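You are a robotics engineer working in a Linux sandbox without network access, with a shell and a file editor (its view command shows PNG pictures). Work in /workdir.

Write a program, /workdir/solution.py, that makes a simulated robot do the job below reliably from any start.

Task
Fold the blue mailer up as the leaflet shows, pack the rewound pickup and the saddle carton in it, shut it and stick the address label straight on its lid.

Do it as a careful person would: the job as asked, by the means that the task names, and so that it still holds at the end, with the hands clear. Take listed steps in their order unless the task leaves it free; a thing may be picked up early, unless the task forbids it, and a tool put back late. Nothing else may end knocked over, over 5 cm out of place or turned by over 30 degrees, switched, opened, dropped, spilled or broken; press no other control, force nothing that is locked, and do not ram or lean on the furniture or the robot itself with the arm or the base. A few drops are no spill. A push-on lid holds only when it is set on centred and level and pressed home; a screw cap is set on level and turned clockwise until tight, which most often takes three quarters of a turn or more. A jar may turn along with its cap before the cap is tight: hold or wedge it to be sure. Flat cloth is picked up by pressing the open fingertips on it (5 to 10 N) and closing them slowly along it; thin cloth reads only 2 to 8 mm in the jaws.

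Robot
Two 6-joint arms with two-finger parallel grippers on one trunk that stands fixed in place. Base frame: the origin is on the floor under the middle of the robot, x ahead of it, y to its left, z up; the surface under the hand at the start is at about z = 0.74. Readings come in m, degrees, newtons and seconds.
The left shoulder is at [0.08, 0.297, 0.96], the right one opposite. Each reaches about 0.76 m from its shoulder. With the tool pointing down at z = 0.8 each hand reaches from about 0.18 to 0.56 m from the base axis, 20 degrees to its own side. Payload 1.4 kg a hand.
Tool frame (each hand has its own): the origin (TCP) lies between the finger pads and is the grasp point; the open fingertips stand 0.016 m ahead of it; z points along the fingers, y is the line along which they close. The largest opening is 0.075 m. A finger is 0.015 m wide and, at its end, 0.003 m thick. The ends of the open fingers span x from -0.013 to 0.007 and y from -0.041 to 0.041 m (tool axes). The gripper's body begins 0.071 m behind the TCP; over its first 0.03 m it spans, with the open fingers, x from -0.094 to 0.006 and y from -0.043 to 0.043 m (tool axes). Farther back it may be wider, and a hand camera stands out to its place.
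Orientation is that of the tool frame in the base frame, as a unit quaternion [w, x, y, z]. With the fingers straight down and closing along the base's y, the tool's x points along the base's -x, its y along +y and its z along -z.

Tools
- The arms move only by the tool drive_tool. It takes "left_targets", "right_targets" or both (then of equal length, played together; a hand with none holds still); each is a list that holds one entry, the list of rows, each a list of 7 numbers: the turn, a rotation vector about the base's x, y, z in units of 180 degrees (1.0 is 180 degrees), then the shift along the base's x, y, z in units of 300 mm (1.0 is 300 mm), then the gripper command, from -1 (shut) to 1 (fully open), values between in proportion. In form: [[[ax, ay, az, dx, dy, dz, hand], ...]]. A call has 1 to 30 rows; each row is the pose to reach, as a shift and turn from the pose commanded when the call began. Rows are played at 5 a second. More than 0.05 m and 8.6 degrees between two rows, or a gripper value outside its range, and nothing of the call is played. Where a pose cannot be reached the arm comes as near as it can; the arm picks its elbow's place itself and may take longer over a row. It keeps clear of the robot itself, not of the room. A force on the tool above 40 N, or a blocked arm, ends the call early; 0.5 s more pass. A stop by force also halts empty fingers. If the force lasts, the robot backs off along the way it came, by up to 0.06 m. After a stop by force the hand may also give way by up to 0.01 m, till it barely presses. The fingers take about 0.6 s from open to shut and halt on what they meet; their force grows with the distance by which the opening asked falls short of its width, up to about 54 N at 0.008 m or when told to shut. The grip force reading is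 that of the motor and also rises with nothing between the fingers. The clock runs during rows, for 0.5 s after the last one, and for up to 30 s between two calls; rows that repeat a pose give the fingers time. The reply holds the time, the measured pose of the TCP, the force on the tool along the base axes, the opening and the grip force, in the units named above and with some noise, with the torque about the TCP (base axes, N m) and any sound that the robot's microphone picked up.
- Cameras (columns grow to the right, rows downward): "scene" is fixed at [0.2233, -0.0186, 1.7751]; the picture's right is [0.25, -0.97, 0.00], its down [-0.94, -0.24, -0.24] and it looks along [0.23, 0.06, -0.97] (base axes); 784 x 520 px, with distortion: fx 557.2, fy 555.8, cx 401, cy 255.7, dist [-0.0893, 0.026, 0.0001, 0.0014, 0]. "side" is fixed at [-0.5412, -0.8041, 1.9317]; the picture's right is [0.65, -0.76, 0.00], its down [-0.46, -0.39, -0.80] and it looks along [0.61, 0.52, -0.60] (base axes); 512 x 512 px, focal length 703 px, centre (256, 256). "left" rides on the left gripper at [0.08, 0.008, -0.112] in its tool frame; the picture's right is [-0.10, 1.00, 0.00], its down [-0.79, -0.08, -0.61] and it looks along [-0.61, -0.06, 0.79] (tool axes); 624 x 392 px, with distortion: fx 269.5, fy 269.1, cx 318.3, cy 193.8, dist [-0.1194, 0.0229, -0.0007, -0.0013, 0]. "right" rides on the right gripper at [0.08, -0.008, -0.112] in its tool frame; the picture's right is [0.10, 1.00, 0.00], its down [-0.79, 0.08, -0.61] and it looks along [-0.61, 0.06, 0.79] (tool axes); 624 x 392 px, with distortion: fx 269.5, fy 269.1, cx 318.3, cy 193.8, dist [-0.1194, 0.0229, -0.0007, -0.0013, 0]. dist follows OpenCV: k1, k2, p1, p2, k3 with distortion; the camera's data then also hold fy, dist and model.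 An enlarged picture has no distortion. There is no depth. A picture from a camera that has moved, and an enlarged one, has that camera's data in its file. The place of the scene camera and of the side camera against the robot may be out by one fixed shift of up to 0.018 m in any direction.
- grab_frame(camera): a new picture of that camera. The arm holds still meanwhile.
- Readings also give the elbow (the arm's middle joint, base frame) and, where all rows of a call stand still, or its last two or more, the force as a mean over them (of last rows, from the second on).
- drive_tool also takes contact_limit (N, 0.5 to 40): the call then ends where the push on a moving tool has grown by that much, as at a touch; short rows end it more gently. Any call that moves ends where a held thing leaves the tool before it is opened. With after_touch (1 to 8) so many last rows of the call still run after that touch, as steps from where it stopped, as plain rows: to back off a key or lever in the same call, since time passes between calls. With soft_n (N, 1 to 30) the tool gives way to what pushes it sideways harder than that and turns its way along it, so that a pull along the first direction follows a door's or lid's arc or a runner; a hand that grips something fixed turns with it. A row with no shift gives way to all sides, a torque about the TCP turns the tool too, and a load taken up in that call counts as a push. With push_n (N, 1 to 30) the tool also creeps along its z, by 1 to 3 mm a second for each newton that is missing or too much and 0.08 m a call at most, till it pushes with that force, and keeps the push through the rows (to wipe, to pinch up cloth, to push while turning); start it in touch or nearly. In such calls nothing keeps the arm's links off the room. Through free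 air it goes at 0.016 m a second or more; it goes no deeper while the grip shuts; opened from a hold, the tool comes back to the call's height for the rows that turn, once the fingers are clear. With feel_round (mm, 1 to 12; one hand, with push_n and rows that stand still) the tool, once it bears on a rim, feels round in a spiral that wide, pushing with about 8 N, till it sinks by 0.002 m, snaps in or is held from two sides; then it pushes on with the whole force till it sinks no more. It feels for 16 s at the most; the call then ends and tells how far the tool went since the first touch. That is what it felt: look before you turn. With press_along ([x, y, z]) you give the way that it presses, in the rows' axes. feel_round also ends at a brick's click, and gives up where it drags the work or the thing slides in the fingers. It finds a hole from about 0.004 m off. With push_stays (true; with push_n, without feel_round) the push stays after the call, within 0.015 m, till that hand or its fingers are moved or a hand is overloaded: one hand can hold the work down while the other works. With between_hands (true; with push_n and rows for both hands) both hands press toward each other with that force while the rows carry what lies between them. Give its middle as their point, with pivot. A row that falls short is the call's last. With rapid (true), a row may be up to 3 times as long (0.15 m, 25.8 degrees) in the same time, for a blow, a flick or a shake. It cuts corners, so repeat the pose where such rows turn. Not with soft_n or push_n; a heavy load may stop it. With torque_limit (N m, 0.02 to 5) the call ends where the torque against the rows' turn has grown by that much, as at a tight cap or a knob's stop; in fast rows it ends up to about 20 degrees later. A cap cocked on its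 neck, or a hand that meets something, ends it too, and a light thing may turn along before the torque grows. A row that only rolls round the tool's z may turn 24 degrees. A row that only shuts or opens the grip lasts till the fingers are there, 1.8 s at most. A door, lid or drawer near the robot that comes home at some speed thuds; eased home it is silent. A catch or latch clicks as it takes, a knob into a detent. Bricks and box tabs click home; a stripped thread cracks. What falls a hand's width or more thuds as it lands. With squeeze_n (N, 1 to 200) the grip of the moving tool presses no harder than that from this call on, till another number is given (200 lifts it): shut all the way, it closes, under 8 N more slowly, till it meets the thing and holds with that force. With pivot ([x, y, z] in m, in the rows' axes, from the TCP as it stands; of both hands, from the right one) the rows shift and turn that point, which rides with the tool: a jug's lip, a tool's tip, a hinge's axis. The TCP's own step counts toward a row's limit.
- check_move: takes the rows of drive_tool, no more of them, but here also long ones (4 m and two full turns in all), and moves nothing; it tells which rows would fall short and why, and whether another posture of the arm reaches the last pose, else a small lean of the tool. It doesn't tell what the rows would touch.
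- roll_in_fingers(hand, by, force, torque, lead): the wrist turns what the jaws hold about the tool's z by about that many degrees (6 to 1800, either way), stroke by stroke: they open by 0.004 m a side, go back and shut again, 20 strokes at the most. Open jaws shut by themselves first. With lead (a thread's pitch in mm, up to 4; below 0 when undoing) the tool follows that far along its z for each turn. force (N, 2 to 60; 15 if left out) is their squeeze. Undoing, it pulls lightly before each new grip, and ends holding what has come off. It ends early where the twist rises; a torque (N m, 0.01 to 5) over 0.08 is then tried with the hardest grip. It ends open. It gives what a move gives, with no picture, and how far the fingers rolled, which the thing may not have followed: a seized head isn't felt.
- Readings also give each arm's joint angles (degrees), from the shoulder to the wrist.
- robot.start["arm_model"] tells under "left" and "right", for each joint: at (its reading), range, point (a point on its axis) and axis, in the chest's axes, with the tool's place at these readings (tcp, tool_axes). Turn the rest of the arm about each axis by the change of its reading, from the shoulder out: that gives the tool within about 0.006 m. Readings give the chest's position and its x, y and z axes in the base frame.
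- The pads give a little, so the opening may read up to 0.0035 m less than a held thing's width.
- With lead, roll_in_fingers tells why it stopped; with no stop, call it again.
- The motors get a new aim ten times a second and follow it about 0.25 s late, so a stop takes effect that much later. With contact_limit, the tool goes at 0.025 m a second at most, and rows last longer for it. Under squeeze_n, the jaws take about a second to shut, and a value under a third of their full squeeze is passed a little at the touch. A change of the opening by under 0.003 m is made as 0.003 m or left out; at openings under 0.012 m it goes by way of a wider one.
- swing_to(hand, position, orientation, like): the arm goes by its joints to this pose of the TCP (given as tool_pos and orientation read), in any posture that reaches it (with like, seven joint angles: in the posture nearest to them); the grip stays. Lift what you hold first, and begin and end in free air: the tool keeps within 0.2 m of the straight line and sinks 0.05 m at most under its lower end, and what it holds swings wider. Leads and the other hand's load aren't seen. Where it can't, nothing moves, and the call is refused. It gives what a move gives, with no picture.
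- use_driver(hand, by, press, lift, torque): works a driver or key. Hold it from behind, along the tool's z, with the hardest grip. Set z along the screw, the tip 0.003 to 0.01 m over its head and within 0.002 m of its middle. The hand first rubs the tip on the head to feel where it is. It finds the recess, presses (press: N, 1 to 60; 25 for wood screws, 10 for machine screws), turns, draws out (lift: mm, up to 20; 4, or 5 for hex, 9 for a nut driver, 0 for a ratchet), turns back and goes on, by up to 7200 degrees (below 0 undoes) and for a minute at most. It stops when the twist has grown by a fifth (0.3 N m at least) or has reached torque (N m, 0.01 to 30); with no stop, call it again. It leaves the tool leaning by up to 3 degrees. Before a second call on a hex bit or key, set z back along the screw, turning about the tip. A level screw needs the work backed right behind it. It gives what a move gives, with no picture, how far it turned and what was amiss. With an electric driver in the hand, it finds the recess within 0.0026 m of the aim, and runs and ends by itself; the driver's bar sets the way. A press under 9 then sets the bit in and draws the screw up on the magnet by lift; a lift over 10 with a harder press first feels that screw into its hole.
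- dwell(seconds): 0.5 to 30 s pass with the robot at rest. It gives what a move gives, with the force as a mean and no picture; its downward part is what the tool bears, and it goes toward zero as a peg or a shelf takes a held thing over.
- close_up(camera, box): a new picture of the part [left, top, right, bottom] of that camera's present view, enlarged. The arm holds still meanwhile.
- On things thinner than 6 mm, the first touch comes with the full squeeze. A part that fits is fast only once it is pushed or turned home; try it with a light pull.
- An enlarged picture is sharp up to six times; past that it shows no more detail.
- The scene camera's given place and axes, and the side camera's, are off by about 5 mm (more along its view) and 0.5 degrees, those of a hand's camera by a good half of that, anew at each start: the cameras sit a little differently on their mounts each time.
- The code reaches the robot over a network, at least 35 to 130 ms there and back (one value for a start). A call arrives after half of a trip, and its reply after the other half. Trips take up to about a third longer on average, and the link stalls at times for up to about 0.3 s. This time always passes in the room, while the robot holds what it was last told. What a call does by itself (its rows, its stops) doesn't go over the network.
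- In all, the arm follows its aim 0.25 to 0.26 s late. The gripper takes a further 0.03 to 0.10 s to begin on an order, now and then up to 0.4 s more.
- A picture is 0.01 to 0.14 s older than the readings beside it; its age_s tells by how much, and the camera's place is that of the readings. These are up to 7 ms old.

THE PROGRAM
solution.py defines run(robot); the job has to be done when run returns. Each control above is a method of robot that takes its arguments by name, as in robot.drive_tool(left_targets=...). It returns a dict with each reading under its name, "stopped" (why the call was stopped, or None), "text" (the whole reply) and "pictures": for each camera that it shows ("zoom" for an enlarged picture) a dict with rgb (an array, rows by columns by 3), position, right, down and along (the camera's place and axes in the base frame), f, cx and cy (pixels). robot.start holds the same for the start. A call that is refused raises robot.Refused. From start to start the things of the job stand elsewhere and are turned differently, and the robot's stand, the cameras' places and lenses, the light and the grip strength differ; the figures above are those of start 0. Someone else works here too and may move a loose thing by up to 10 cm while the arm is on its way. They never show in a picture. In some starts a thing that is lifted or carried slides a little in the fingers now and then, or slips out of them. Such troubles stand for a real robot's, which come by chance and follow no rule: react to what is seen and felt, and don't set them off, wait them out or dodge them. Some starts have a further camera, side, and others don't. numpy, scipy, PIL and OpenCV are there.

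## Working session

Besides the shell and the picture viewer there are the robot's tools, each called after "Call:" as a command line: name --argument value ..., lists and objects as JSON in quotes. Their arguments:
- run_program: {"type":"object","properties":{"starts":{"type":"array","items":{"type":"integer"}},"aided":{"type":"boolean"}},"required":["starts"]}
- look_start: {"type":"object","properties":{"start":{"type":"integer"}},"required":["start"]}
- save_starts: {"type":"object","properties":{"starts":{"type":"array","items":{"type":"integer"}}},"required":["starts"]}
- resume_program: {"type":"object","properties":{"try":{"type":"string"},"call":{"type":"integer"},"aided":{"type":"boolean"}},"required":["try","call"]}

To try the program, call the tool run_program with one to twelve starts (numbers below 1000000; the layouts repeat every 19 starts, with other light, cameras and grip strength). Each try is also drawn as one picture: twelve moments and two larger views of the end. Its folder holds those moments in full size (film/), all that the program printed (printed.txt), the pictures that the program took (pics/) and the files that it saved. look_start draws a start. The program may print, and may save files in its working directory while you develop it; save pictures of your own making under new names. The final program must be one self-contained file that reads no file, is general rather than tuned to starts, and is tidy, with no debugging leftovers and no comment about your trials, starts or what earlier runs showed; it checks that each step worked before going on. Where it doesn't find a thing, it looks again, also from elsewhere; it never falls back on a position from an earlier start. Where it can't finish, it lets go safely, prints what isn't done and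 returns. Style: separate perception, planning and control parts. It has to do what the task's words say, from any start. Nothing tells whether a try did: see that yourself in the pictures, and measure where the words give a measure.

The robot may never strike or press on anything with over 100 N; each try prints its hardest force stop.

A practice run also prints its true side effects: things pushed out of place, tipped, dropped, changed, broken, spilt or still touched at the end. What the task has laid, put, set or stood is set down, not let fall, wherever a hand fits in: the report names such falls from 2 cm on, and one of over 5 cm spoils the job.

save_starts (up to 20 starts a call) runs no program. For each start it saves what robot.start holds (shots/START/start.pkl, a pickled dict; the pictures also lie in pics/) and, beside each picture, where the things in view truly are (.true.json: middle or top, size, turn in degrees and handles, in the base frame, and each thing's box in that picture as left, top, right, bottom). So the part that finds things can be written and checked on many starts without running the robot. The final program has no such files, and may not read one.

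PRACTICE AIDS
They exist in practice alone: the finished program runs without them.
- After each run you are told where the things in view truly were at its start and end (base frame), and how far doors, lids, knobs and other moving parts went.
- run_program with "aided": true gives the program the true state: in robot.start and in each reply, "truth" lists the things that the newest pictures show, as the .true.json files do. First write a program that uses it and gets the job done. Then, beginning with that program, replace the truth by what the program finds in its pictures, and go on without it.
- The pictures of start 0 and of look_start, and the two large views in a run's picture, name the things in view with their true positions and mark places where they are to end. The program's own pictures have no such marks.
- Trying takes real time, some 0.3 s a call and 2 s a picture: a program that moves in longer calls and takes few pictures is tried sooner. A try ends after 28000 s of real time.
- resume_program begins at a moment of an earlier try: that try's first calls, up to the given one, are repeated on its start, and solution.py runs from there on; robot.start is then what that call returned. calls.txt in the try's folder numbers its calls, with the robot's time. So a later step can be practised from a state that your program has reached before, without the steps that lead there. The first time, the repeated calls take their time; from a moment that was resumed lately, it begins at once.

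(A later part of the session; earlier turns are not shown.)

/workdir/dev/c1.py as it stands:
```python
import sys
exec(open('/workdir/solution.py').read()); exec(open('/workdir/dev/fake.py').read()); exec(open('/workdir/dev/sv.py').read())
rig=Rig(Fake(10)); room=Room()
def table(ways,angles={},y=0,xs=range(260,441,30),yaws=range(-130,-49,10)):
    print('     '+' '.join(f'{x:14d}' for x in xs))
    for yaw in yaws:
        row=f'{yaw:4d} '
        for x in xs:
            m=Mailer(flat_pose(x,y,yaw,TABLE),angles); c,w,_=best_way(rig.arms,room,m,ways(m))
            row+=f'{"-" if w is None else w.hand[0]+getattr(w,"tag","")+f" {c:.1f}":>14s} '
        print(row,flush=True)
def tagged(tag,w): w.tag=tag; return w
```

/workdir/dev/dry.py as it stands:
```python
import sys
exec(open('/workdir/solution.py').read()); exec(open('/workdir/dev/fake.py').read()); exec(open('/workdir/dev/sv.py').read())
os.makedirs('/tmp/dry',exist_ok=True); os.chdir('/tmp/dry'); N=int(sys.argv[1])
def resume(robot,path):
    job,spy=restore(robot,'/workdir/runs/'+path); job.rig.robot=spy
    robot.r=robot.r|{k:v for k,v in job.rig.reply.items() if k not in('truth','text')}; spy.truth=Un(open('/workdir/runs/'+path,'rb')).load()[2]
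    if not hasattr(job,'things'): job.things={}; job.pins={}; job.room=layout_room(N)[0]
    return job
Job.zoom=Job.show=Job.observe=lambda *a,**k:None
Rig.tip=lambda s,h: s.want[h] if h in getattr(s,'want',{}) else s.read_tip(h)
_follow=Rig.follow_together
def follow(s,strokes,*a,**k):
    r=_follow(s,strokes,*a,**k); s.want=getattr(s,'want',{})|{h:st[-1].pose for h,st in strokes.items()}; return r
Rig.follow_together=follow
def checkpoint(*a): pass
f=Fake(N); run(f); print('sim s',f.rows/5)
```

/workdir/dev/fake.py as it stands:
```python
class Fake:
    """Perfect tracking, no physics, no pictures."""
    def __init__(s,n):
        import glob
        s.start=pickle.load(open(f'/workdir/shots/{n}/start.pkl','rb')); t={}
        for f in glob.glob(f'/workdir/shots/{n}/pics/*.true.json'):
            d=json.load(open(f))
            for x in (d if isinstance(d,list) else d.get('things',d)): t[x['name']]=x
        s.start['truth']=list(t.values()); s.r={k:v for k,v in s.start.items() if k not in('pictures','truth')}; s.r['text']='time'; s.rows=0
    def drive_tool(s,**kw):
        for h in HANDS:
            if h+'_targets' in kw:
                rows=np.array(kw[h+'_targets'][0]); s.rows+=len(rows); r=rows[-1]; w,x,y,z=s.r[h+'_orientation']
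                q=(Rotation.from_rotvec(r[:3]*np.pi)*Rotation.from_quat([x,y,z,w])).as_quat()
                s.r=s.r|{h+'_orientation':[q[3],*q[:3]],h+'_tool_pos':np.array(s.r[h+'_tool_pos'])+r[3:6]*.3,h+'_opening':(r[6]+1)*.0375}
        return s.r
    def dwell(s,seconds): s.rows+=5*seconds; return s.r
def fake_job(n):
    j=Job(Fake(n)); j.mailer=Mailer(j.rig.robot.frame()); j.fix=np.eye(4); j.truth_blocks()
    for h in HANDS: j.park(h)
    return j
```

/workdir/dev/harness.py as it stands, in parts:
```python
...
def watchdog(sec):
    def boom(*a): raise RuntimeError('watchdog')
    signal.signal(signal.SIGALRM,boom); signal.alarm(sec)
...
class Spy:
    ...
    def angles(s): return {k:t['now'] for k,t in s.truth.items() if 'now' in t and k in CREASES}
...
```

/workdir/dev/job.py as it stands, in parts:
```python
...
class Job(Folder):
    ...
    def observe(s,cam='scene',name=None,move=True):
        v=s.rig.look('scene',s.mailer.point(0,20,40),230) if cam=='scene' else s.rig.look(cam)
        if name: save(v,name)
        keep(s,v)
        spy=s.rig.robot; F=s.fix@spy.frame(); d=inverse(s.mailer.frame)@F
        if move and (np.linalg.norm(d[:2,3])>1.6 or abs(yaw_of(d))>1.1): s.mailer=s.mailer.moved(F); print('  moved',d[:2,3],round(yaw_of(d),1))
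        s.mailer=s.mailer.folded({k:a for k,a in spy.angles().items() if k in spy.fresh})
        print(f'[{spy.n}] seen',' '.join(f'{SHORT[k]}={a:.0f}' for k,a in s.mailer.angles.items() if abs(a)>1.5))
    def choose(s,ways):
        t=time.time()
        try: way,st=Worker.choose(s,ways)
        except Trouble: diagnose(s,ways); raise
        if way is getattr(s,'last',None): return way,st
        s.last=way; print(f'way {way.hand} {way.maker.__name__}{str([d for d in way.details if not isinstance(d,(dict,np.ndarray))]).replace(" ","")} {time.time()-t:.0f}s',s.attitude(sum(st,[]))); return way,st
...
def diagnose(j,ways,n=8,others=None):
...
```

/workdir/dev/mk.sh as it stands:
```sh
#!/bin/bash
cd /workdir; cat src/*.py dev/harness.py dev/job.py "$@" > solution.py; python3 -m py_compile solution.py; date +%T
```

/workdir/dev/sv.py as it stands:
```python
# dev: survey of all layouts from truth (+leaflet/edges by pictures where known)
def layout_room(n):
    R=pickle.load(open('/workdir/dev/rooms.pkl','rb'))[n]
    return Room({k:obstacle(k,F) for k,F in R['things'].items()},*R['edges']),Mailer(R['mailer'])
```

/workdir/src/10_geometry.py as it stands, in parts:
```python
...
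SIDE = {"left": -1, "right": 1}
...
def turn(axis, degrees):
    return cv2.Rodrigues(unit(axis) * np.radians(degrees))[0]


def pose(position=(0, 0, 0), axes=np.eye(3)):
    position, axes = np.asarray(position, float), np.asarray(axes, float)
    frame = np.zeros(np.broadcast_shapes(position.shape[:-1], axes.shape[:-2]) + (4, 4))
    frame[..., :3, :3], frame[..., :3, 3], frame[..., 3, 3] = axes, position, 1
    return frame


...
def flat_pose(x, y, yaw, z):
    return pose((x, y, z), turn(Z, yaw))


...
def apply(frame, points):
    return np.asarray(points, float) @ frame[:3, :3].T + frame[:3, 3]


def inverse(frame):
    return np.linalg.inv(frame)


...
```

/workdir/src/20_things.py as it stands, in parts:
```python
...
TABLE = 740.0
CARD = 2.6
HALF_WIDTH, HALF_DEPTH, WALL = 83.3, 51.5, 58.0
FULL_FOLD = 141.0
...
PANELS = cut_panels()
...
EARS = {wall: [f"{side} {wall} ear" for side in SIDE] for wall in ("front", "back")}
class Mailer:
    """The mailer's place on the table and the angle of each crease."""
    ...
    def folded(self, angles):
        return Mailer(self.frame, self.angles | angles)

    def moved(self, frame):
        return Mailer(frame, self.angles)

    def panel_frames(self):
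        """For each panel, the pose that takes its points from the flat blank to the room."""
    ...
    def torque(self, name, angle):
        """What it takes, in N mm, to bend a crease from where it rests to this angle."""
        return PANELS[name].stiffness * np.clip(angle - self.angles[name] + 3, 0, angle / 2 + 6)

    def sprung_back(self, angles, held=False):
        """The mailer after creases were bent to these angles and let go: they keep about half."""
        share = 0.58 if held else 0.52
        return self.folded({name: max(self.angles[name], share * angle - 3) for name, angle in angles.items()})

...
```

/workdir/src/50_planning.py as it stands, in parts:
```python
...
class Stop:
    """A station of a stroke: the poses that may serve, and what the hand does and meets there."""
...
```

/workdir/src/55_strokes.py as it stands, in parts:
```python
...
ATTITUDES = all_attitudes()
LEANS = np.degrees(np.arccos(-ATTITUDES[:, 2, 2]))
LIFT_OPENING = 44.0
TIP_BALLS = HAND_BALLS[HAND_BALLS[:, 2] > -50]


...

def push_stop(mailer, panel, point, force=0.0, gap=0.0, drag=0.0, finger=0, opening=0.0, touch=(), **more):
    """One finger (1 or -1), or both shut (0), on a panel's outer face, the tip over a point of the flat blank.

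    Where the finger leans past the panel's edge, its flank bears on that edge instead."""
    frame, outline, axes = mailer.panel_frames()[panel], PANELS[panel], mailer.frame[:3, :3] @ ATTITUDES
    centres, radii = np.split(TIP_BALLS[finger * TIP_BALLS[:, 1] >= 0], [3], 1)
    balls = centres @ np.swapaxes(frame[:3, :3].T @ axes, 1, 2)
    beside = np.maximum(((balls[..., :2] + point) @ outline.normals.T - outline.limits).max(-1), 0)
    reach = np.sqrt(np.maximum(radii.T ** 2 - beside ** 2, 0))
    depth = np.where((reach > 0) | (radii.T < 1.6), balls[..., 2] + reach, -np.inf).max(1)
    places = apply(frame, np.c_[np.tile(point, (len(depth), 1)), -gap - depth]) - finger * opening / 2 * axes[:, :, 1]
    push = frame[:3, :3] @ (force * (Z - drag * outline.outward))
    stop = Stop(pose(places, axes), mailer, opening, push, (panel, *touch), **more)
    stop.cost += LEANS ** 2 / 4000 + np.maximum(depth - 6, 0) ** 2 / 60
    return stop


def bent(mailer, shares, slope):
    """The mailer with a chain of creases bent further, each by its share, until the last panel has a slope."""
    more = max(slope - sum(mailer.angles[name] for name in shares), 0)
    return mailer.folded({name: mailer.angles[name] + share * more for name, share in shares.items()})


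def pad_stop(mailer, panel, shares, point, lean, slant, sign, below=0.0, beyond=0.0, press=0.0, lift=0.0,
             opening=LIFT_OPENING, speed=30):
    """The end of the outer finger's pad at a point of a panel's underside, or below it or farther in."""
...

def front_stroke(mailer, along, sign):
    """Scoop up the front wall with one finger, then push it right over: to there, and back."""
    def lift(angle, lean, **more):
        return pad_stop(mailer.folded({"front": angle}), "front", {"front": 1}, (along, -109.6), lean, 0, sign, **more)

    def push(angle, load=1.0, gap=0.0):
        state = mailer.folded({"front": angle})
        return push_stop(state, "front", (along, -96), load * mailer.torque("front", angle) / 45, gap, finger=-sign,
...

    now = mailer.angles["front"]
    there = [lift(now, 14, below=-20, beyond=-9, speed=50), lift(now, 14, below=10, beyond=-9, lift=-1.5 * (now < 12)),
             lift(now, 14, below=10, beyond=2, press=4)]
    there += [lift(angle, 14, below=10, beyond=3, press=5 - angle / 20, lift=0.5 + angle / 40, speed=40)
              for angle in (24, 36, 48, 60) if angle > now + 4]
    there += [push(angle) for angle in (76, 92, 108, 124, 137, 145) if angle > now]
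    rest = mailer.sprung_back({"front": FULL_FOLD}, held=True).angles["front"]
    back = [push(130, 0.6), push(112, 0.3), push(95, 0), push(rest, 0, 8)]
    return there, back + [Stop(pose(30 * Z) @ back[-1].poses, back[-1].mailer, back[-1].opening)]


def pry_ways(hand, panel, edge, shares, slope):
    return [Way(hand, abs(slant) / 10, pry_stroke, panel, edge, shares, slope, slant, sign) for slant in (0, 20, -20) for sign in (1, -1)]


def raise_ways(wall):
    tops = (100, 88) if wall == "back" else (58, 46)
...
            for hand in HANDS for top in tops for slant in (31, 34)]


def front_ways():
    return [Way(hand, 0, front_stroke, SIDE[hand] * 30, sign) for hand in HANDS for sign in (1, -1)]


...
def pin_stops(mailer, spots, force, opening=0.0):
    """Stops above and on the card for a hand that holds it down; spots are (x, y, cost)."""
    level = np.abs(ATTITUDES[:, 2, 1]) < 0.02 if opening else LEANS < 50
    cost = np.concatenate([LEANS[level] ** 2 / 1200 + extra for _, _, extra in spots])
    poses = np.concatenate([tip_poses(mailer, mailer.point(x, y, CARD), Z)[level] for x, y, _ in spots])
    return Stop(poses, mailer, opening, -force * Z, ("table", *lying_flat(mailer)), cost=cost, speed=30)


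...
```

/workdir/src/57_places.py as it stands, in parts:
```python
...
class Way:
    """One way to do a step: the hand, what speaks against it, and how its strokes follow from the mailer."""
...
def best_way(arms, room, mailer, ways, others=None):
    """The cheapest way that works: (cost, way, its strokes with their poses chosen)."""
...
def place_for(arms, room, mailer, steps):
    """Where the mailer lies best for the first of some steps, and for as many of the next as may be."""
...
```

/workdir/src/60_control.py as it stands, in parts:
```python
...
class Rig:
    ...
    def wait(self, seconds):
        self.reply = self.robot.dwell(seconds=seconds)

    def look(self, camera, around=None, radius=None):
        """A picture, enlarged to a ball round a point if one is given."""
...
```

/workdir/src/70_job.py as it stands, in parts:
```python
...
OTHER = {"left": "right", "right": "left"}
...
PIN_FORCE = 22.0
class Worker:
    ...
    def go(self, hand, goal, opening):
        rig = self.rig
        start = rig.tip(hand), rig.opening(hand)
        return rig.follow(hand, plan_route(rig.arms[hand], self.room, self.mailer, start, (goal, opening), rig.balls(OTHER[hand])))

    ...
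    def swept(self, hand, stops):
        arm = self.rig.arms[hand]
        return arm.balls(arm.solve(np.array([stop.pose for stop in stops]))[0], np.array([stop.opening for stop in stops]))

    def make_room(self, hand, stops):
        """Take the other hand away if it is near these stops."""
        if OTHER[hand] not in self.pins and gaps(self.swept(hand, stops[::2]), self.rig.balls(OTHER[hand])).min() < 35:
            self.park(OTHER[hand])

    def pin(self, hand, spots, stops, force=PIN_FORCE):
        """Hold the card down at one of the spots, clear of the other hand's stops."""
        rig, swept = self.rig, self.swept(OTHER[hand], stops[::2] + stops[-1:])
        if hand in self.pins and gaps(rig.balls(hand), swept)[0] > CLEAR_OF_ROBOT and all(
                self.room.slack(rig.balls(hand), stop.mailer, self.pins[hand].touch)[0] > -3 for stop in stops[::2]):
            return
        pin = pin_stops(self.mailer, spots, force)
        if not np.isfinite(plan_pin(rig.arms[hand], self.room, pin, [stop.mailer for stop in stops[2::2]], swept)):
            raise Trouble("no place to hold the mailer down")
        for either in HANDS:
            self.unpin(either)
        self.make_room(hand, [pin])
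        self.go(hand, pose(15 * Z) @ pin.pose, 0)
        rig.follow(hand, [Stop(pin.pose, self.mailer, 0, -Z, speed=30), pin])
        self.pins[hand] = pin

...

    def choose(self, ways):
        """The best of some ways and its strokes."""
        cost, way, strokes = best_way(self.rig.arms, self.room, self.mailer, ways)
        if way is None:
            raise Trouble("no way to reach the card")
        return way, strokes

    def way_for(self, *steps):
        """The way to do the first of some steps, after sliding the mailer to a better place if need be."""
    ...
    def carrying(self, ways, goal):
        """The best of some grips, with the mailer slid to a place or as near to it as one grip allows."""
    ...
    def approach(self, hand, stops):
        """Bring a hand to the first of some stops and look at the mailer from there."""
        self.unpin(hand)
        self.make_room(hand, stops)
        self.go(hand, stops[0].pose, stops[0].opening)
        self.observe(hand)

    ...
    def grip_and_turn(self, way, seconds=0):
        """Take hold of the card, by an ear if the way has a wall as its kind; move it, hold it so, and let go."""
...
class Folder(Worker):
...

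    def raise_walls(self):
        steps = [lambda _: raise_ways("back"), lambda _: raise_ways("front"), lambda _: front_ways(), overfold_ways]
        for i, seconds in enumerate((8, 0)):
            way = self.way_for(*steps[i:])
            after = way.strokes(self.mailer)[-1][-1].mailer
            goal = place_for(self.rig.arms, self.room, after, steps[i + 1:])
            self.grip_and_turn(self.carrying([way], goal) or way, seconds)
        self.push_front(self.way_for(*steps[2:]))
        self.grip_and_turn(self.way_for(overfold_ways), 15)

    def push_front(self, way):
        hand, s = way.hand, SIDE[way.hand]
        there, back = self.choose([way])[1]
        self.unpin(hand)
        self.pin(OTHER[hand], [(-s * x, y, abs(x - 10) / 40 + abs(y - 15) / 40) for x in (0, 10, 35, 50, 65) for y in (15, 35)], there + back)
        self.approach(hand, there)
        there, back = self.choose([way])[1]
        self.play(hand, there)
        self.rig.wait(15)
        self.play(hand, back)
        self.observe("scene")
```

```bash
cd /workdir && cat > dev/c2.py <<'E'
exec(open('/workdir/dev/c1.py').read())
j=Job(Fake(10)); j.room=layout_room(6)[0]
for p in ((364,-38,-66),(340,40,-70),(340,40,-90),(380,40,-90)):
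  j.mailer=Mailer(flat_pose(*p,TABLE),{'back':52}); print(p)
  diagnose(j,[Way('right',0,raise_stroke,'front','right',46,(109,88),45,sl,sg) for sl in (-30,0,15,31) for sg in (1,-1)],8)
E
time python3 dev/c2.py
```

```text
(364, -38, -66)
r ['front', 'right', 46, (109, 88), 45, 31, 1] 21 18=feeder:-8b200 20=feeder:-9b104
r ['front', 'right', 46, (109, 88), 45, 15, 1] 21 18=feeder:-44b200 19=feeder:-43b200 20=feeder:-34b200
r ['front', 'right', 46, (109, 88), 45, 0, 1] 21 12=j3:-1 13=j3:-20 14=j3:-11 15=j3:-1 18=j3:2 19=j3:-4 20=j3:-10
r ['front', 'right', 46, (109, 88), 45, -30, 1] 21 7=j3:-6 8=j3:-1 9=j3:-1 10=j3:-11 11=j3:-90 12=j3:-90 13=j3:-90
r ['front', 'right', 46, (109, 88), 45, -30, -1] 21 0=j5:-53 1=j5:-53 2=j5:-55 3=j5:-49 4=j5:-43 5=j5:-36 6=j5:-29
r ['front', 'right', 46, (109, 88), 45, 0, -1] 21 0=j5:-54 1=j5:-54 2=j5:-56 3=j5:-52 4=j5:-48 5=j5:-43 6=j5:-38
r ['front', 'right', 46, (109, 88), 45, 15, -1] 21 0=j5:-55 1=j5:-55 2=j5:-57 3=j5:-54 4=j5:-51 5=j5:-48 6=j5:-45
r ['front', 'right', 46, (109, 88), 45, 31, -1] 21 0=j5:-55 1=j5:-55 2=j5:-58 3=j5:-56 4=j5:-55 5=j5:-55 6=j5:-58
(340, 40, -70)
r ['front', 'right', 46, (109, 88), 45, 15, 1] 21 20=feeder:-5b200
r ['front', 'right', 46, (109, 88), 45, 0, 1] 21 13=j3:1 18=ri:-17b74 19=ri:-8b74
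r ['front', 'right', 46, (109, 88), 45, 31, 1] 21 5=platform:-5b138 6=platform:-12b138 7=platform:-17b138 8=platform:-11b138 9=platform:-6b138
r ['front', 'right', 46, (109, 88), 45, -30, 1] 21 10=j3:-4 11=j3:-90 12=j3:-90 13=j3:-90 14=j3:-90 15=j3:-90 16=j3:-90
r ['front', 'right', 46, (109, 88), 45, 31, -1] 21 0=j5:-43 1=j5:-43 2=j5:-40 3=j5:-41 4=j5:-39 5=j5:-36 6=j5:-32
r ['front', 'right', 46, (109, 88), 45, -30, -1] 21 0=j5:-50 1=j5:-50 2=j5:-48 3=j5:-54 4=j5:-61 5=j5:-55 6=j5:-45
r ['front', 'right', 46, (109, 88), 45, 0, -1] 21 0=j5:-46 1=j5:-46 2=j5:-44 3=j5:-47 4=j5:-51 5=j5:-54 6=j5:-58
r ['front', 'right', 46, (109, 88), 45, 15, -1] 21 0=j5:-45 1=j5:-45 2=j5:-42 3=j5:-44 4=j5:-45 5=j5:-46 6=j5:-45
(340, 40, -90)
r ['front', 'right', 46, (109, 88), 45, -30, 1] 21 10=rw:-10b200 11=rbe:-18b130 12=j3:-10 13=j3:-32 14=j3:-21 15=j3:-11 16=j3:-1
r ['front', 'right', 46, (109, 88), 45, 0, 1] 21 0=platform:-22b138 1=platform:-24b138 2=platform:-24b138 3=platform:-24b138 4=platform:-24b138 5=platform:-24b138 6=platform:-24b138
r ['front', 'right', 46, (109, 88), 45, 15, 1] 21 0=platform:-35b138 1=platform:-35b138 2=platform:-35b138 3=platform:-38b138 4=platform:-43b138 5=platform:-48b138 6=platform:-52b138
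r ['front', 'right', 46, (109, 88), 45, 31, 1] 21 0=platform:-45b138 1=platform:-45b138 2=platform:-45b138 3=platform:-52b138 4=platform:-53b138 5=platform:-45b138 6=platform:-36b138
r ['front', 'right', 46, (109, 88), 45, 15, -1] 21 0=j5:-9 1=j5:-9 2=j5:-7 3=j5:-8 4=j5:-7 5=j5:-6 6=j5:-4
r ['front', 'right', 46, (109, 88), 45, 31, -1] 21 0=j5:-6 1=j5:-6 2=j5:-4 3=j5:-3 4=j5:-1 5=j5:2 6=platform:-57b160
r ['front', 'right', 46, (109, 88), 45, -30, -1] 21 0=j5:-18 1=j5:-18 2=j5:-16 3=j5:-21 4=j5:-28 5=j5:-37 6=j5:-47
r ['front', 'right', 46, (109, 88), 45, 0, -1] 21 0=j5:-12 1=j5:-12 2=j5:-10 3=j5:-12 4=j5:-14 5=j5:-15 6=j5:-16
(380, 40, -90)
r ['front', 'right', 46, (109, 88), 45, 0, 1] 21 18=ri:-17b74 19=ri:-8b74 20=feeder:-18b200
r ['front', 'right', 46, (109, 88), 45, 15, 1] 21 5=platform:-8b138 6=platform:-12b138 7=platform:-17b138 8=platform:-29b138 9=platform:-28b138
r ['front', 'right', 46, (109, 88), 45, -30, 1] 21 10=rw:-7b200 11=j3:-2 12=j3:-26 13=j3:-74 14=j3:-42 15=j3:-27 16=j3:-14
r ['front', 'right', 46, (109, 88), 45, 31, -1] 21 0=j5:-13 1=j5:-13 2=j5:-11 3=j5:-11 4=j5:-8 5=j5:-5 6=j5:-1
r ['front', 'right', 46, (109, 88), 45, 15, -1] 21 0=j5:-16 1=j5:-16 2=j5:-14 3=j5:-14 4=j5:-14 5=j5:-13 6=j5:-11
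r ['front', 'right', 46, (109, 88), 45, 31, 1] 21 0=platform:-5b138 1=platform:-5b138 2=platform:-5b138 3=platform:-12b138 4=platform:-21b138 5=platform:-29b138 6=platform:-36b138
r ['front', 'right', 46, (109, 88), 45, -30, -1] 21 0=j5:-24 1=j5:-24 2=j5:-22 3=j5:-27 4=j5:-34 5=j5:-42 6=j5:-51
r ['front', 'right', 46, (109, 88), 45, 0, -1] 21 0=j5:-18 1=j5:-18 2=j5:-17 3=j5:-18 4=j5:-20 5=j5:-21 6=j5:-22
real	0m1.764s
user	0m1.878s
sys	0m0.044s
```

```bash
cd /workdir && python3 - <<'E'
p='src/55_strokes.py'; s=open(p).read()
a=s.index("def push_stop"); b=s.index("def bent(")
s=s[:a]+'''def push_stop(mailer, panel, point, force=0.0, gap=0.0, face=OUTER, finger=0, opening=0.0, touch=(), **more):
    """One finger (1 or -1), or both shut (0), on a face of a panel, the tip over a point of the flat blank.

    Where the finger leans past the panel's edge, its flank bears on that edge instead."""
    frame, outline, axes = mailer.panel_frames()[panel], PANELS[panel], mailer.frame[:3, :3] @ ATTITUDES
    centres, radii = np.split(TIP_BALLS[finger * TIP_BALLS[:, 1] >= 0], [3], 1)
    balls = centres @ np.swapaxes(frame[:3, :3].T @ axes, 1, 2)
    beside = np.maximum(((balls[..., :2] + point) @ outline.normals.T - outline.limits).max(-1), 0)
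    reach = np.sqrt(np.maximum(radii.T ** 2 - beside ** 2, 0))
    depth = np.where((reach > 0) | (radii.T < 1.6), reach - face * balls[..., 2], -np.inf).max(1)
    heights = CARD / 2 + face * (CARD / 2 + gap + depth)
    places = apply(frame, np.c_[np.tile(point, (len(depth), 1)), heights]) - finger * opening / 2 * axes[:, :, 1]
    stop = Stop(pose(places, axes), mailer, opening, -face * force * frame[:3, 2], (panel, *touch), **more)
    stop.cost += LEANS ** 2 / 4000 + np.maximum(depth - 6, 0) ** 2 / 60
    return stop


'''+s[b:]
s=s.replace("LIFT_OPENING = 44.0\n","LIFT_OPENING = 44.0\nOUTER, INNER = -1, 1\n")
a=s.index("def front_stroke"); b=s.index("def pry_ways")
s=s[:a]+'''def rocked(mailer, tilt):
    """The mailer tipped back over the back wall's crease, so that its front is off the table."""
    about = pose((0, HALF_DEPTH, 0))
    return mailer.moved(mailer.frame @ about @ pose(axes=turn(X, -tilt)) @ inverse(about))


def rock_stroke(mailer, along):
    """Press on the half-raised lid, which tips the mailer back: to there, and back."""
    def press(tilt, gap=0.0):
        return push_stop(rocked(mailer, tilt), "lid", (along, 150), gap=gap, face=INNER, speed=40)
    return [press(0, 14), press(0), press(ROCK + 2.5)], [press(0), press(0, 16)]


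def front_stroke(mailer, along, sign):
    """Put a finger under the front wall of the tipped mailer; push the wall right over; and leave."""
    def lift(state, **more):
        return pad_stop(state, "front", {"front": 1}, (along, -109.6), 14, 0, sign, **more)

    def push(angle, load=1.0, gap=0.0):
        return push_stop(mailer.folded({"front": angle}), "front", (along, -96), load * mailer.torque("front", angle) / 45, gap,
                         finger=-sign, opening=LIFT_OPENING, touch=EARS["front"], speed=45)

    now = mailer.angles["front"]
    tipped, below = (rocked(mailer, ROCK), 22) if now < 14 else (mailer, 10)
    take = [lift(tipped, below=-18, beyond=-12, speed=50), lift(tipped, below=below, beyond=-12), lift(tipped, below=below, beyond=below / 4 + 2)]
    there = [lift(mailer.folded({"front": angle}), below=12, beyond=4, press=5 - angle / 20, lift=0.5 + angle / 40, speed=40)
             for angle in (24, 36, 48, 60) if angle > now + 4]
    there += [push(angle) for angle in (76, 92, 108, 124, 137, 145) if angle > now]
    rest = mailer.sprung_back({"front": FULL_FOLD}, held=True).angles["front"]
    back = [push(130, 0.6), push(112, 0.3), push(95, 0), push(rest, 0, 8)]
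    return take, there, back + [Stop(pose(30 * Z) @ back[-1].poses, back[-1].mailer, back[-1].opening)]


'''+s[b:]
s=s.replace("OUTER, INNER = -1, 1\n","OUTER, INNER = -1, 1\nROCK = 10.0\n")
s=s.replace('''def raise_ways(wall):
    tops = (100, 88) if wall == "back" else (58, 46)
    return [Way(hand, (tops[0] - top) / 10, raise_stroke, wall, hand, top, (109, 88), 45, slant, SIDE[hand], kind=wall)
            for hand in HANDS for top in tops for slant in (31, 34)]
''','''def raise_ways(mailer):
    return [Way(hand, (100 - top) / 10, raise_stroke, "back", hand, top, (109, 88), 45, slant, SIDE[hand], kind="back")
            for hand in HANDS for top in (100, 88) for slant in (31, 34)]
''').replace("def front_ways():","def front_ways(mailer):")
open(p,'w').write(s)
p='src/70_job.py'; s=open(p).read()
a=s.index("    def raise_walls(self)")
s=s[:a]+'''    def raise_walls(self):
        steps = [raise_ways, front_ways, overfold_ways]
        way = self.way_for(*steps)
        goal = place_for(self.rig.arms, self.room, way.strokes(self.mailer)[-1][-1].mailer, steps[1:])
        self.grip_and_turn(self.carrying([way], goal) or way, 8)
        self.push_front(self.way_for(*steps[1:]))
        self.grip_and_turn(self.way_for(overfold_ways), 15)

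    def push_front(self, way):
        rig, hand, other, s = self.rig, way.hand, OTHER[way.hand], SIDE[way.hand]
        spots = [(-s * x, y, abs(x - 10) / 40 + abs(y - 15) / 40) for x in (0, 10, 35, 50, 65) for y in (15, 35)]
        self.approach(hand, sum(self.choose([way])[1], []))
        take, there, back = self.choose([way])[1]
        if self.mailer.angles["front"] < 14:
            press, release = self.choose([Way(other, 0, rock_stroke, -s * 45)], self.swept(hand, take))[1]
            self.go(other, press[0].pose, 0)
            self.play(other, press)
            self.play(hand, take)
            self.play(other, release)
            self.mailer = take[-1].mailer
            self.pin(other, spots, there + back, there[0].mailer)
        else:
            self.pin(other, spots, take + there + back)
            self.play(hand, take)
        self.play(hand, there)
        rig.wait(15)
        self.play(hand, back)
        self.observe("scene")
'''
s=s.replace('''    def choose(self, ways):
        """The best of some ways and its strokes."""
        cost, way, strokes = best_way(self.rig.arms, self.room, self.mailer, ways)''','''    def choose(self, ways, others=None):
        """The best of some ways and its strokes."""
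        cost, way, strokes = best_way(self.rig.arms, self.room, self.mailer, ways, others)''')
s=s.replace("def pin(self, hand, spots, stops, force=PIN_FORCE):","def pin(self, hand, spots, stops, pressed=None):")
s=s.replace("pin = pin_stops(self.mailer, spots, force)","pin = pin_stops(pressed or self.mailer, spots, PIN_FORCE)")
s=s.replace('''        self.make_room(hand, [pin])
        self.go(hand, pose(15 * Z) @ pin.pose, 0)''','''        if pressed is None:
            self.make_room(hand, [pin])
        self.go(hand, pose((15 if pressed is None else 28) * Z) @ pin.pose, 0)''')
open(p,'w').write(s)
p='dev/job.py'; s=open(p).read()
s=s.replace("def choose(s,ways):","def choose(s,ways,others=None):").replace("Worker.choose(s,ways)","Worker.choose(s,ways,others)").replace("diagnose(s,ways); raise","diagnose(s,ways,8,others); raise")
open(p,'w').write(s)
E
cat > dev/e22.py <<'E'
def run(robot):
    watchdog(1500)
    j=resume(robot,'027_start6/ck_cal.pkl'); rig=j.rig; spy=rig.robot
    pf=j.push_front
    def push(way):
        del j.push_front; checkpoint(j,rig,'f0'); j.every=3; pl=j.play
        def play(*a,**k): pl(*a,**k); rig.look(way.hand); print('    tilt',spy.truth['blue mailer']['tilt'],spy.angles()['front'])
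        j.play=play; pf(way); del j.play; j.every=99; checkpoint(j,rig,'f1')
    j.push_front=push
    j.raise_walls(); checkpoint(j,j.rig,'walls')
E
dev/mk.sh dev/e22.py; sed -i 's/^Job.zoom=Job.show/Rig.look=Job.zoom=Job.show/' dev/dry.py; python3 dev/dry.py 6 | grep -v tilt
```

```text
22:59:39
way left raise_stroke['back','left',100,(109,88),45,31,-1] 0s 15@142c-92 38@143c-102 46@160c-114 46@-162c-121 58@-151c-148 58@171c-130
way left pry_stroke['leftbackear',(-127.5,76),42,0,-1] 0s 7@180c-90
way left raise_stroke['back','left',100,(109,88),45,31,-1] 0s 15@142c-92 38@143c-102 46@160c-114 46@-162c-121 58@-151c-148 58@171c-130
way right front_stroke[30,-1] 0s 4@-90c-0 14@-90c-0 12@-90c-0
way left rock_stroke[-45] 0s 24@-150c-158 27@-145c-156 24@-150c-158
slide to [320. -40.] -80 from [ 382.9 -114.4] -69
way left strokes[] 0s 25@-171c178 25@-175c175 25@-179c171 25@178c167
way right regrip_stroke['back','right',143,(111,85),12,59,-1] 0s 36@28c161 31@-4c-179 41@-38c-164 59@-53c-154 37@-31c-168 32@16c174
sim s 131.4
```

```bash
cd /workdir && ls && wc -l src/*.py dev/*.py && cat dev/e22.py
```

```text
__pycache__
dev
pics
runs
shots
solution.py
src
start0
    95 src/10_geometry.py
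   144 src/20_things.py
   136 src/30_arm.py
   286 src/40_perception.py
   177 src/50_planning.py
   276 src/55_strokes.py
   116 src/57_places.py
   110 src/60_control.py
   179 src/70_job.py
    23 dev/a1.py
    17 dev/a2.py
    14 dev/a3.py
    27 dev/a4.py
    52 dev/a5.py
    18 dev/a6.py
    21 dev/a7.py
    14 dev/a8.py
    50 dev/a9.py
    14 dev/b1.py
    15 dev/b2.py
    18 dev/b3.py
    25 dev/b4.py
     8 dev/b5.py
    17 dev/b6.py
    12 dev/c1.py
     5 dev/c2.py
   162 dev/cal.py
    16 dev/dry.py
    18 dev/e1.py
    28 dev/e10.py
    25 dev/e11.py
    22 dev/e12.py
    22 dev/e13.py
    12 dev/e14.py
    14 dev/e15.py
    13 dev/e16.py
    12 dev/e17.py
     9 dev/e18.py
     6 dev/e19.py
    24 dev/e2.py
     7 dev/e20.py
    12 dev/e21.py
    10 dev/e22.py
    26 dev/e3.py
    23 dev/e4.py
     3 dev/e5.py
    27 dev/e6.py
    27 dev/e7.py
    26 dev/e8.py
    20 dev/e9.py
    21 dev/fake.py
    23 dev/geom0.py
    57 dev/harness.py
    88 dev/job.py
    91 dev/lib0.py
    43 dev/lib1.py
    47 dev/lib2.py
    27 dev/lib3.py
    13 dev/mont.py
     4 dev/sv.py
    17 dev/t1.py
    13 dev/v1.py
    14 dev/v2.py
    13 dev/v3.py
    14 dev/v4.py
  2918 total
def run(robot):
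    watchdog(1500)
    j=resume(robot,'027_start6/ck_cal.pkl'); rig=j.rig; spy=rig.robot
    pf=j.push_front
    def push(way):
        del j.push_front; checkpoint(j,rig,'f0'); j.every=3; pl=j.play
        def play(*a,**k): pl(*a,**k); rig.look(way.hand); print('    tilt',spy.truth['blue mailer']['tilt'],spy.angles()['front'])
        j.play=play; pf(way); del j.play; j.every=99; checkpoint(j,rig,'f1')
    j.push_front=push
    j.raise_walls(); checkpoint(j,j.rig,'walls')
```

```bash
cd /workdir && cat src/10_geometry.py src/20_things.py
```

```text
"""Fold a roll-end mailer, pack two things in it, shut it and label it.

Lengths are in millimetres, joint angles in radians and all other angles in degrees.
The mailer's own frame has X to the right, Y from the front wall to the lid and Z up.
"""
import copy
import functools
import itertools

import cv2
import numpy as np
from scipy.optimize import least_squares
from scipy.sparse.csgraph import dijkstra
from scipy.spatial.transform import Rotation

X, Y, Z = np.eye(3)
HANDS = ("left", "right")
SIDE = {"left": -1, "right": 1}


class Trouble(Exception):
    """A step cannot be done or did not work."""


# ======================================================================================
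# Geometry
# ======================================================================================

def sin(degrees):
    return np.sin(np.radians(degrees))


def cos(degrees):
    return np.cos(np.radians(degrees))


def unit(v):
    v = np.asarray(v, float)
    return v / np.linalg.norm(v, axis=-1, keepdims=True)


def turn(axis, degrees):
    return cv2.Rodrigues(unit(axis) * np.radians(degrees))[0]


def pose(position=(0, 0, 0), axes=np.eye(3)):
    position, axes = np.asarray(position, float), np.asarray(axes, float)
    frame = np.zeros(np.broadcast_shapes(position.shape[:-1], axes.shape[:-2]) + (4, 4))
    frame[..., :3, :3], frame[..., :3, 3], frame[..., 3, 3] = axes, position, 1
    return frame


def small_motion(x):
    """The pose for a shift x[:3] and a rotation vector x[3:6] in degrees."""
    return pose(x[:3], cv2.Rodrigues(np.radians(np.array(x[3:6], float)))[0])


def flat_pose(x, y, yaw, z):
    return pose((x, y, z), turn(Z, yaw))


def yaw_of(frame):
    return np.degrees(np.arctan2(frame[1, 0], frame[0, 0]))


def wrap(angle, period=360):
    return (angle + period / 2) % period - period / 2


def apply(frame, points):
    return np.asarray(points, float) @ frame[:3, :3].T + frame[:3, 3]


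def inverse(frame):
    return np.linalg.inv(frame)


def turn_between(a, b):
    """The rotation vector, in degrees, that takes the axes of pose a to those of pose b."""
    return np.degrees(Rotation.from_matrix(b[..., :3, :3] @ np.swapaxes(a[..., :3, :3], -1, -2)).as_rotvec())


def blend(a, b, share):
    axes = cv2.Rodrigues(np.radians(turn_between(a, b)) * share)[0] @ a[:3, :3]
    return pose(a[:3, 3] * (1 - share) + b[:3, 3] * share, axes)


def arc(centre, radius, first, last, count):
    return [(centre[0] + radius * cos(a), centre[1] + radius * sin(a)) for a in np.linspace(first, last, count)]


def rectangle(x0, x1, y0, y1):
    return [(x0, y0), (x1, y0), (x1, y1), (x0, y1)]


# ======================================================================================
# Models of the things
# ======================================================================================

TABLE = 740.0
CARD = 2.6
HALF_WIDTH, HALF_DEPTH, WALL = 83.3, 51.5, 58.0
FULL_FOLD = 141.0
SIZES = {"pickup": (92, 19, 16), "carton": (72, 44, 17), "feeder": (120, 118, 75), "label": (60, 80, 0)}
ITEMS = ("pickup", "carton")
LABEL_ON_FEEDER = (0, -42.7, 75)
LEAFLET_SLOPE = 58.0


class Panel:
    """A flat piece of the blank: its outline there, and the crease that joins it to its parent."""

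    def __init__(self, parent, hinge, outward, outline):
        self.parent = parent
        self.hinge = np.array([*hinge, CARD / 2])
        self.outward = np.array([*outward, 0.0])
        self.axis = np.cross(self.outward, Z)
        self.outline = np.array(outline, float)
        if cv2.contourArea(self.outline.astype(np.float32), oriented=True) < 0:
            self.outline = self.outline[::-1]
        hull = cv2.convexHull(self.outline.astype(np.float32))[:, 0].astype(float)
        along = unit(np.roll(hull, -1, 0) - hull)
        self.normals = np.c_[along[:, 1], -along[:, 0]]
        self.limits = (self.normals * hull).sum(1)
        on_crease = np.abs((self.outline - hinge) @ outward) < 1
        self.stiffness = 0.021 * np.ptp(self.outline[on_crease] @ self.axis[:2]) if parent else 0.0


def cut_panels():
    def mirrored(half):
        return half + [(-x, y) for x, y in half[::-1] if x > 0.01]

    panels = {
        "base": Panel(None, (0, 0), (0, 1), rectangle(-HALF_WIDTH, HALF_WIDTH, -HALF_DEPTH, HALF_DEPTH)),
        "front": Panel("base", (0, -HALF_DEPTH), (0, -1),
                       mirrored(arc((0, -109.6), 11, 90, 0, 5) + [(80, -109.6), (80, -HALF_DEPTH)])),
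        "back": Panel("base", (0, HALF_DEPTH), (0, 1), rectangle(-80, 80, HALF_DEPTH, 109.4)),
        "lid": Panel("back", (0, 109.4), (0, 1), rectangle(-72.5, 72.5, 109.4, 209.4)),
        "tuck": Panel("lid", (0, 209.4), (0, 1), mirrored([(67.3, 209.4)] + arc((46.3, 240.3), 21, 0, 90, 5))),
    }
    ear = [(80, 55), (123.5, 55), (127.5, 59), (127.5, 92), (102, 106), (80, 107.3)]
    wing = [(72.5, 112.5), (79, 113.5), (86, 116.5), (94.5, 122.3), (103, 130.5), (113, 143.5), (121, 155),
            (121, 185.5), (72.5, 202.5)]
    for name, s in SIDE.items():
        def add(part, parent, hinge_x, outline):
            panels[f"{name} {part}"] = Panel(parent, (s * hinge_x, 0), (s, 0), [(s * x, y) for x, y in outline])
        add("front ear", "front", 80, [(x, -y) for x, y in ear])
        add("back ear", "back", 80, ear)
        add("outer", "base", HALF_WIDTH, rectangle(HALF_WIDTH, 141.3, -52.9, 52.9))
        add("top", f"{name} outer", 141.3, rectangle(141.3, 148.1, -48.7, 48.7))
        add("inner", f"{name} top", 148.1, [(148.1, -48.4), (204.3, -45.8), (204.3, 45.8), (148.1, 48.4)])
        add("wing", "lid", 72, wing)
    return panels


PANELS = cut_panels()
CREASES = [name for name in PANELS if name != "base"]
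EARS = {wall: [f"{side} {wall} ear" for side in SIDE] for wall in ("front", "back")}


class Mailer:
    """The mailer's place on the table and the angle of each crease."""

    def __init__(self, frame, angles=None):
        self.frame = frame
        self.angles = dict.fromkeys(CREASES, 0.0) | (angles or {})
        self.frames = None

    def folded(self, angles):
        return Mailer(self.frame, self.angles | angles)

    def moved(self, frame):
        return Mailer(frame, self.angles)

    def panel_frames(self):
        """For each panel, the pose that takes its points from the flat blank to the room."""
        if self.frames is None:
            self.frames = {"base": self.frame}
            for name in CREASES:
                panel = PANELS[name]
                axes = turn(panel.axis, self.angles[name])
                self.frames[name] = self.frames[panel.parent] @ pose(panel.hinge - axes @ panel.hinge, axes)
        return self.frames

    def point(self, x, y, z=0.0):
        return apply(self.frame, (x, y, z))

    def top(self):
        frames = self.panel_frames()
        return max((panel.outline @ frames[name][2, :2]).max() + frames[name][2, 3] for name, panel in PANELS.items()) + CARD

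    def direction(self, x, y, z=0.0):
        return self.frame[:3, :3] @ (x, y, z)

    def torque(self, name, angle):
        """What it takes, in N mm, to bend a crease from where it rests to this angle."""
        return PANELS[name].stiffness * np.clip(angle - self.angles[name] + 3, 0, angle / 2 + 6)

    def sprung_back(self, angles, held=False):
        """The mailer after creases were bent to these angles and let go: they keep about half."""
        share = 0.58 if held else 0.52
        return self.folded({name: max(self.angles[name], share * angle - 3) for name, angle in angles.items()})

    def distances(self, points, names=PANELS, within=np.inf):
        """How far each point is from the nearest of these panels; exact up to the given distance."""
        frames = self.panel_frames()
        nearest = np.full(len(points), np.inf, points.dtype)
        for name in names:
            panel, frame = PANELS[name], frames[name].astype(points.dtype)
            above = np.abs(points @ frame[:3, 2] - frame[:3, 3] @ frame[:3, 2] - CARD / 2) - CARD / 2
            near = np.flatnonzero(above < within)
            flat = frame[:3, :2].T @ (points[near] - frame[:3, 3]).T
            beside = (panel.normals.astype(points.dtype) @ flat - panel.limits.astype(points.dtype)[:, None]).max(0)
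            nearest[near] = np.minimum(nearest[near], np.hypot(np.maximum(beside, 0), np.maximum(above[near], 0)))
        return nearest


class Block:
    """A box-shaped thing or obstacle; the frame's origin is its middle."""

    def __init__(self, frame, size):
        self.frame, self.size = frame, np.array(size, float)
        self.top = frame[2, 3] + np.abs(frame[2, :3]) @ self.size / 2

    def distances(self, points):
        frame = self.frame.astype(points.dtype)
        beyond = np.abs(frame[:3, :3].T @ (points - frame[:3, 3]).T) - self.size.astype(points.dtype)[:, None] / 2
        return np.sqrt((np.maximum(beyond, 0) ** 2).sum(0)) + np.minimum(beyond.max(0), 0)


def obstacle(name, frame):
    """The block that a thing fills, from its pose on the table."""
    if name == "leaflet":
        return Block(frame @ pose(axes=turn(X, LEAFLET_SLOPE)) @ pose((0, 151, -60)), (440, 302, 120))
    if name == "feeder":
        return Block(frame @ pose((0, -12, 37.5)), (120, 142, 75))
    return Block(frame @ pose((0, 0, SIZES[name][2] / 2)), SIZES[name])
```

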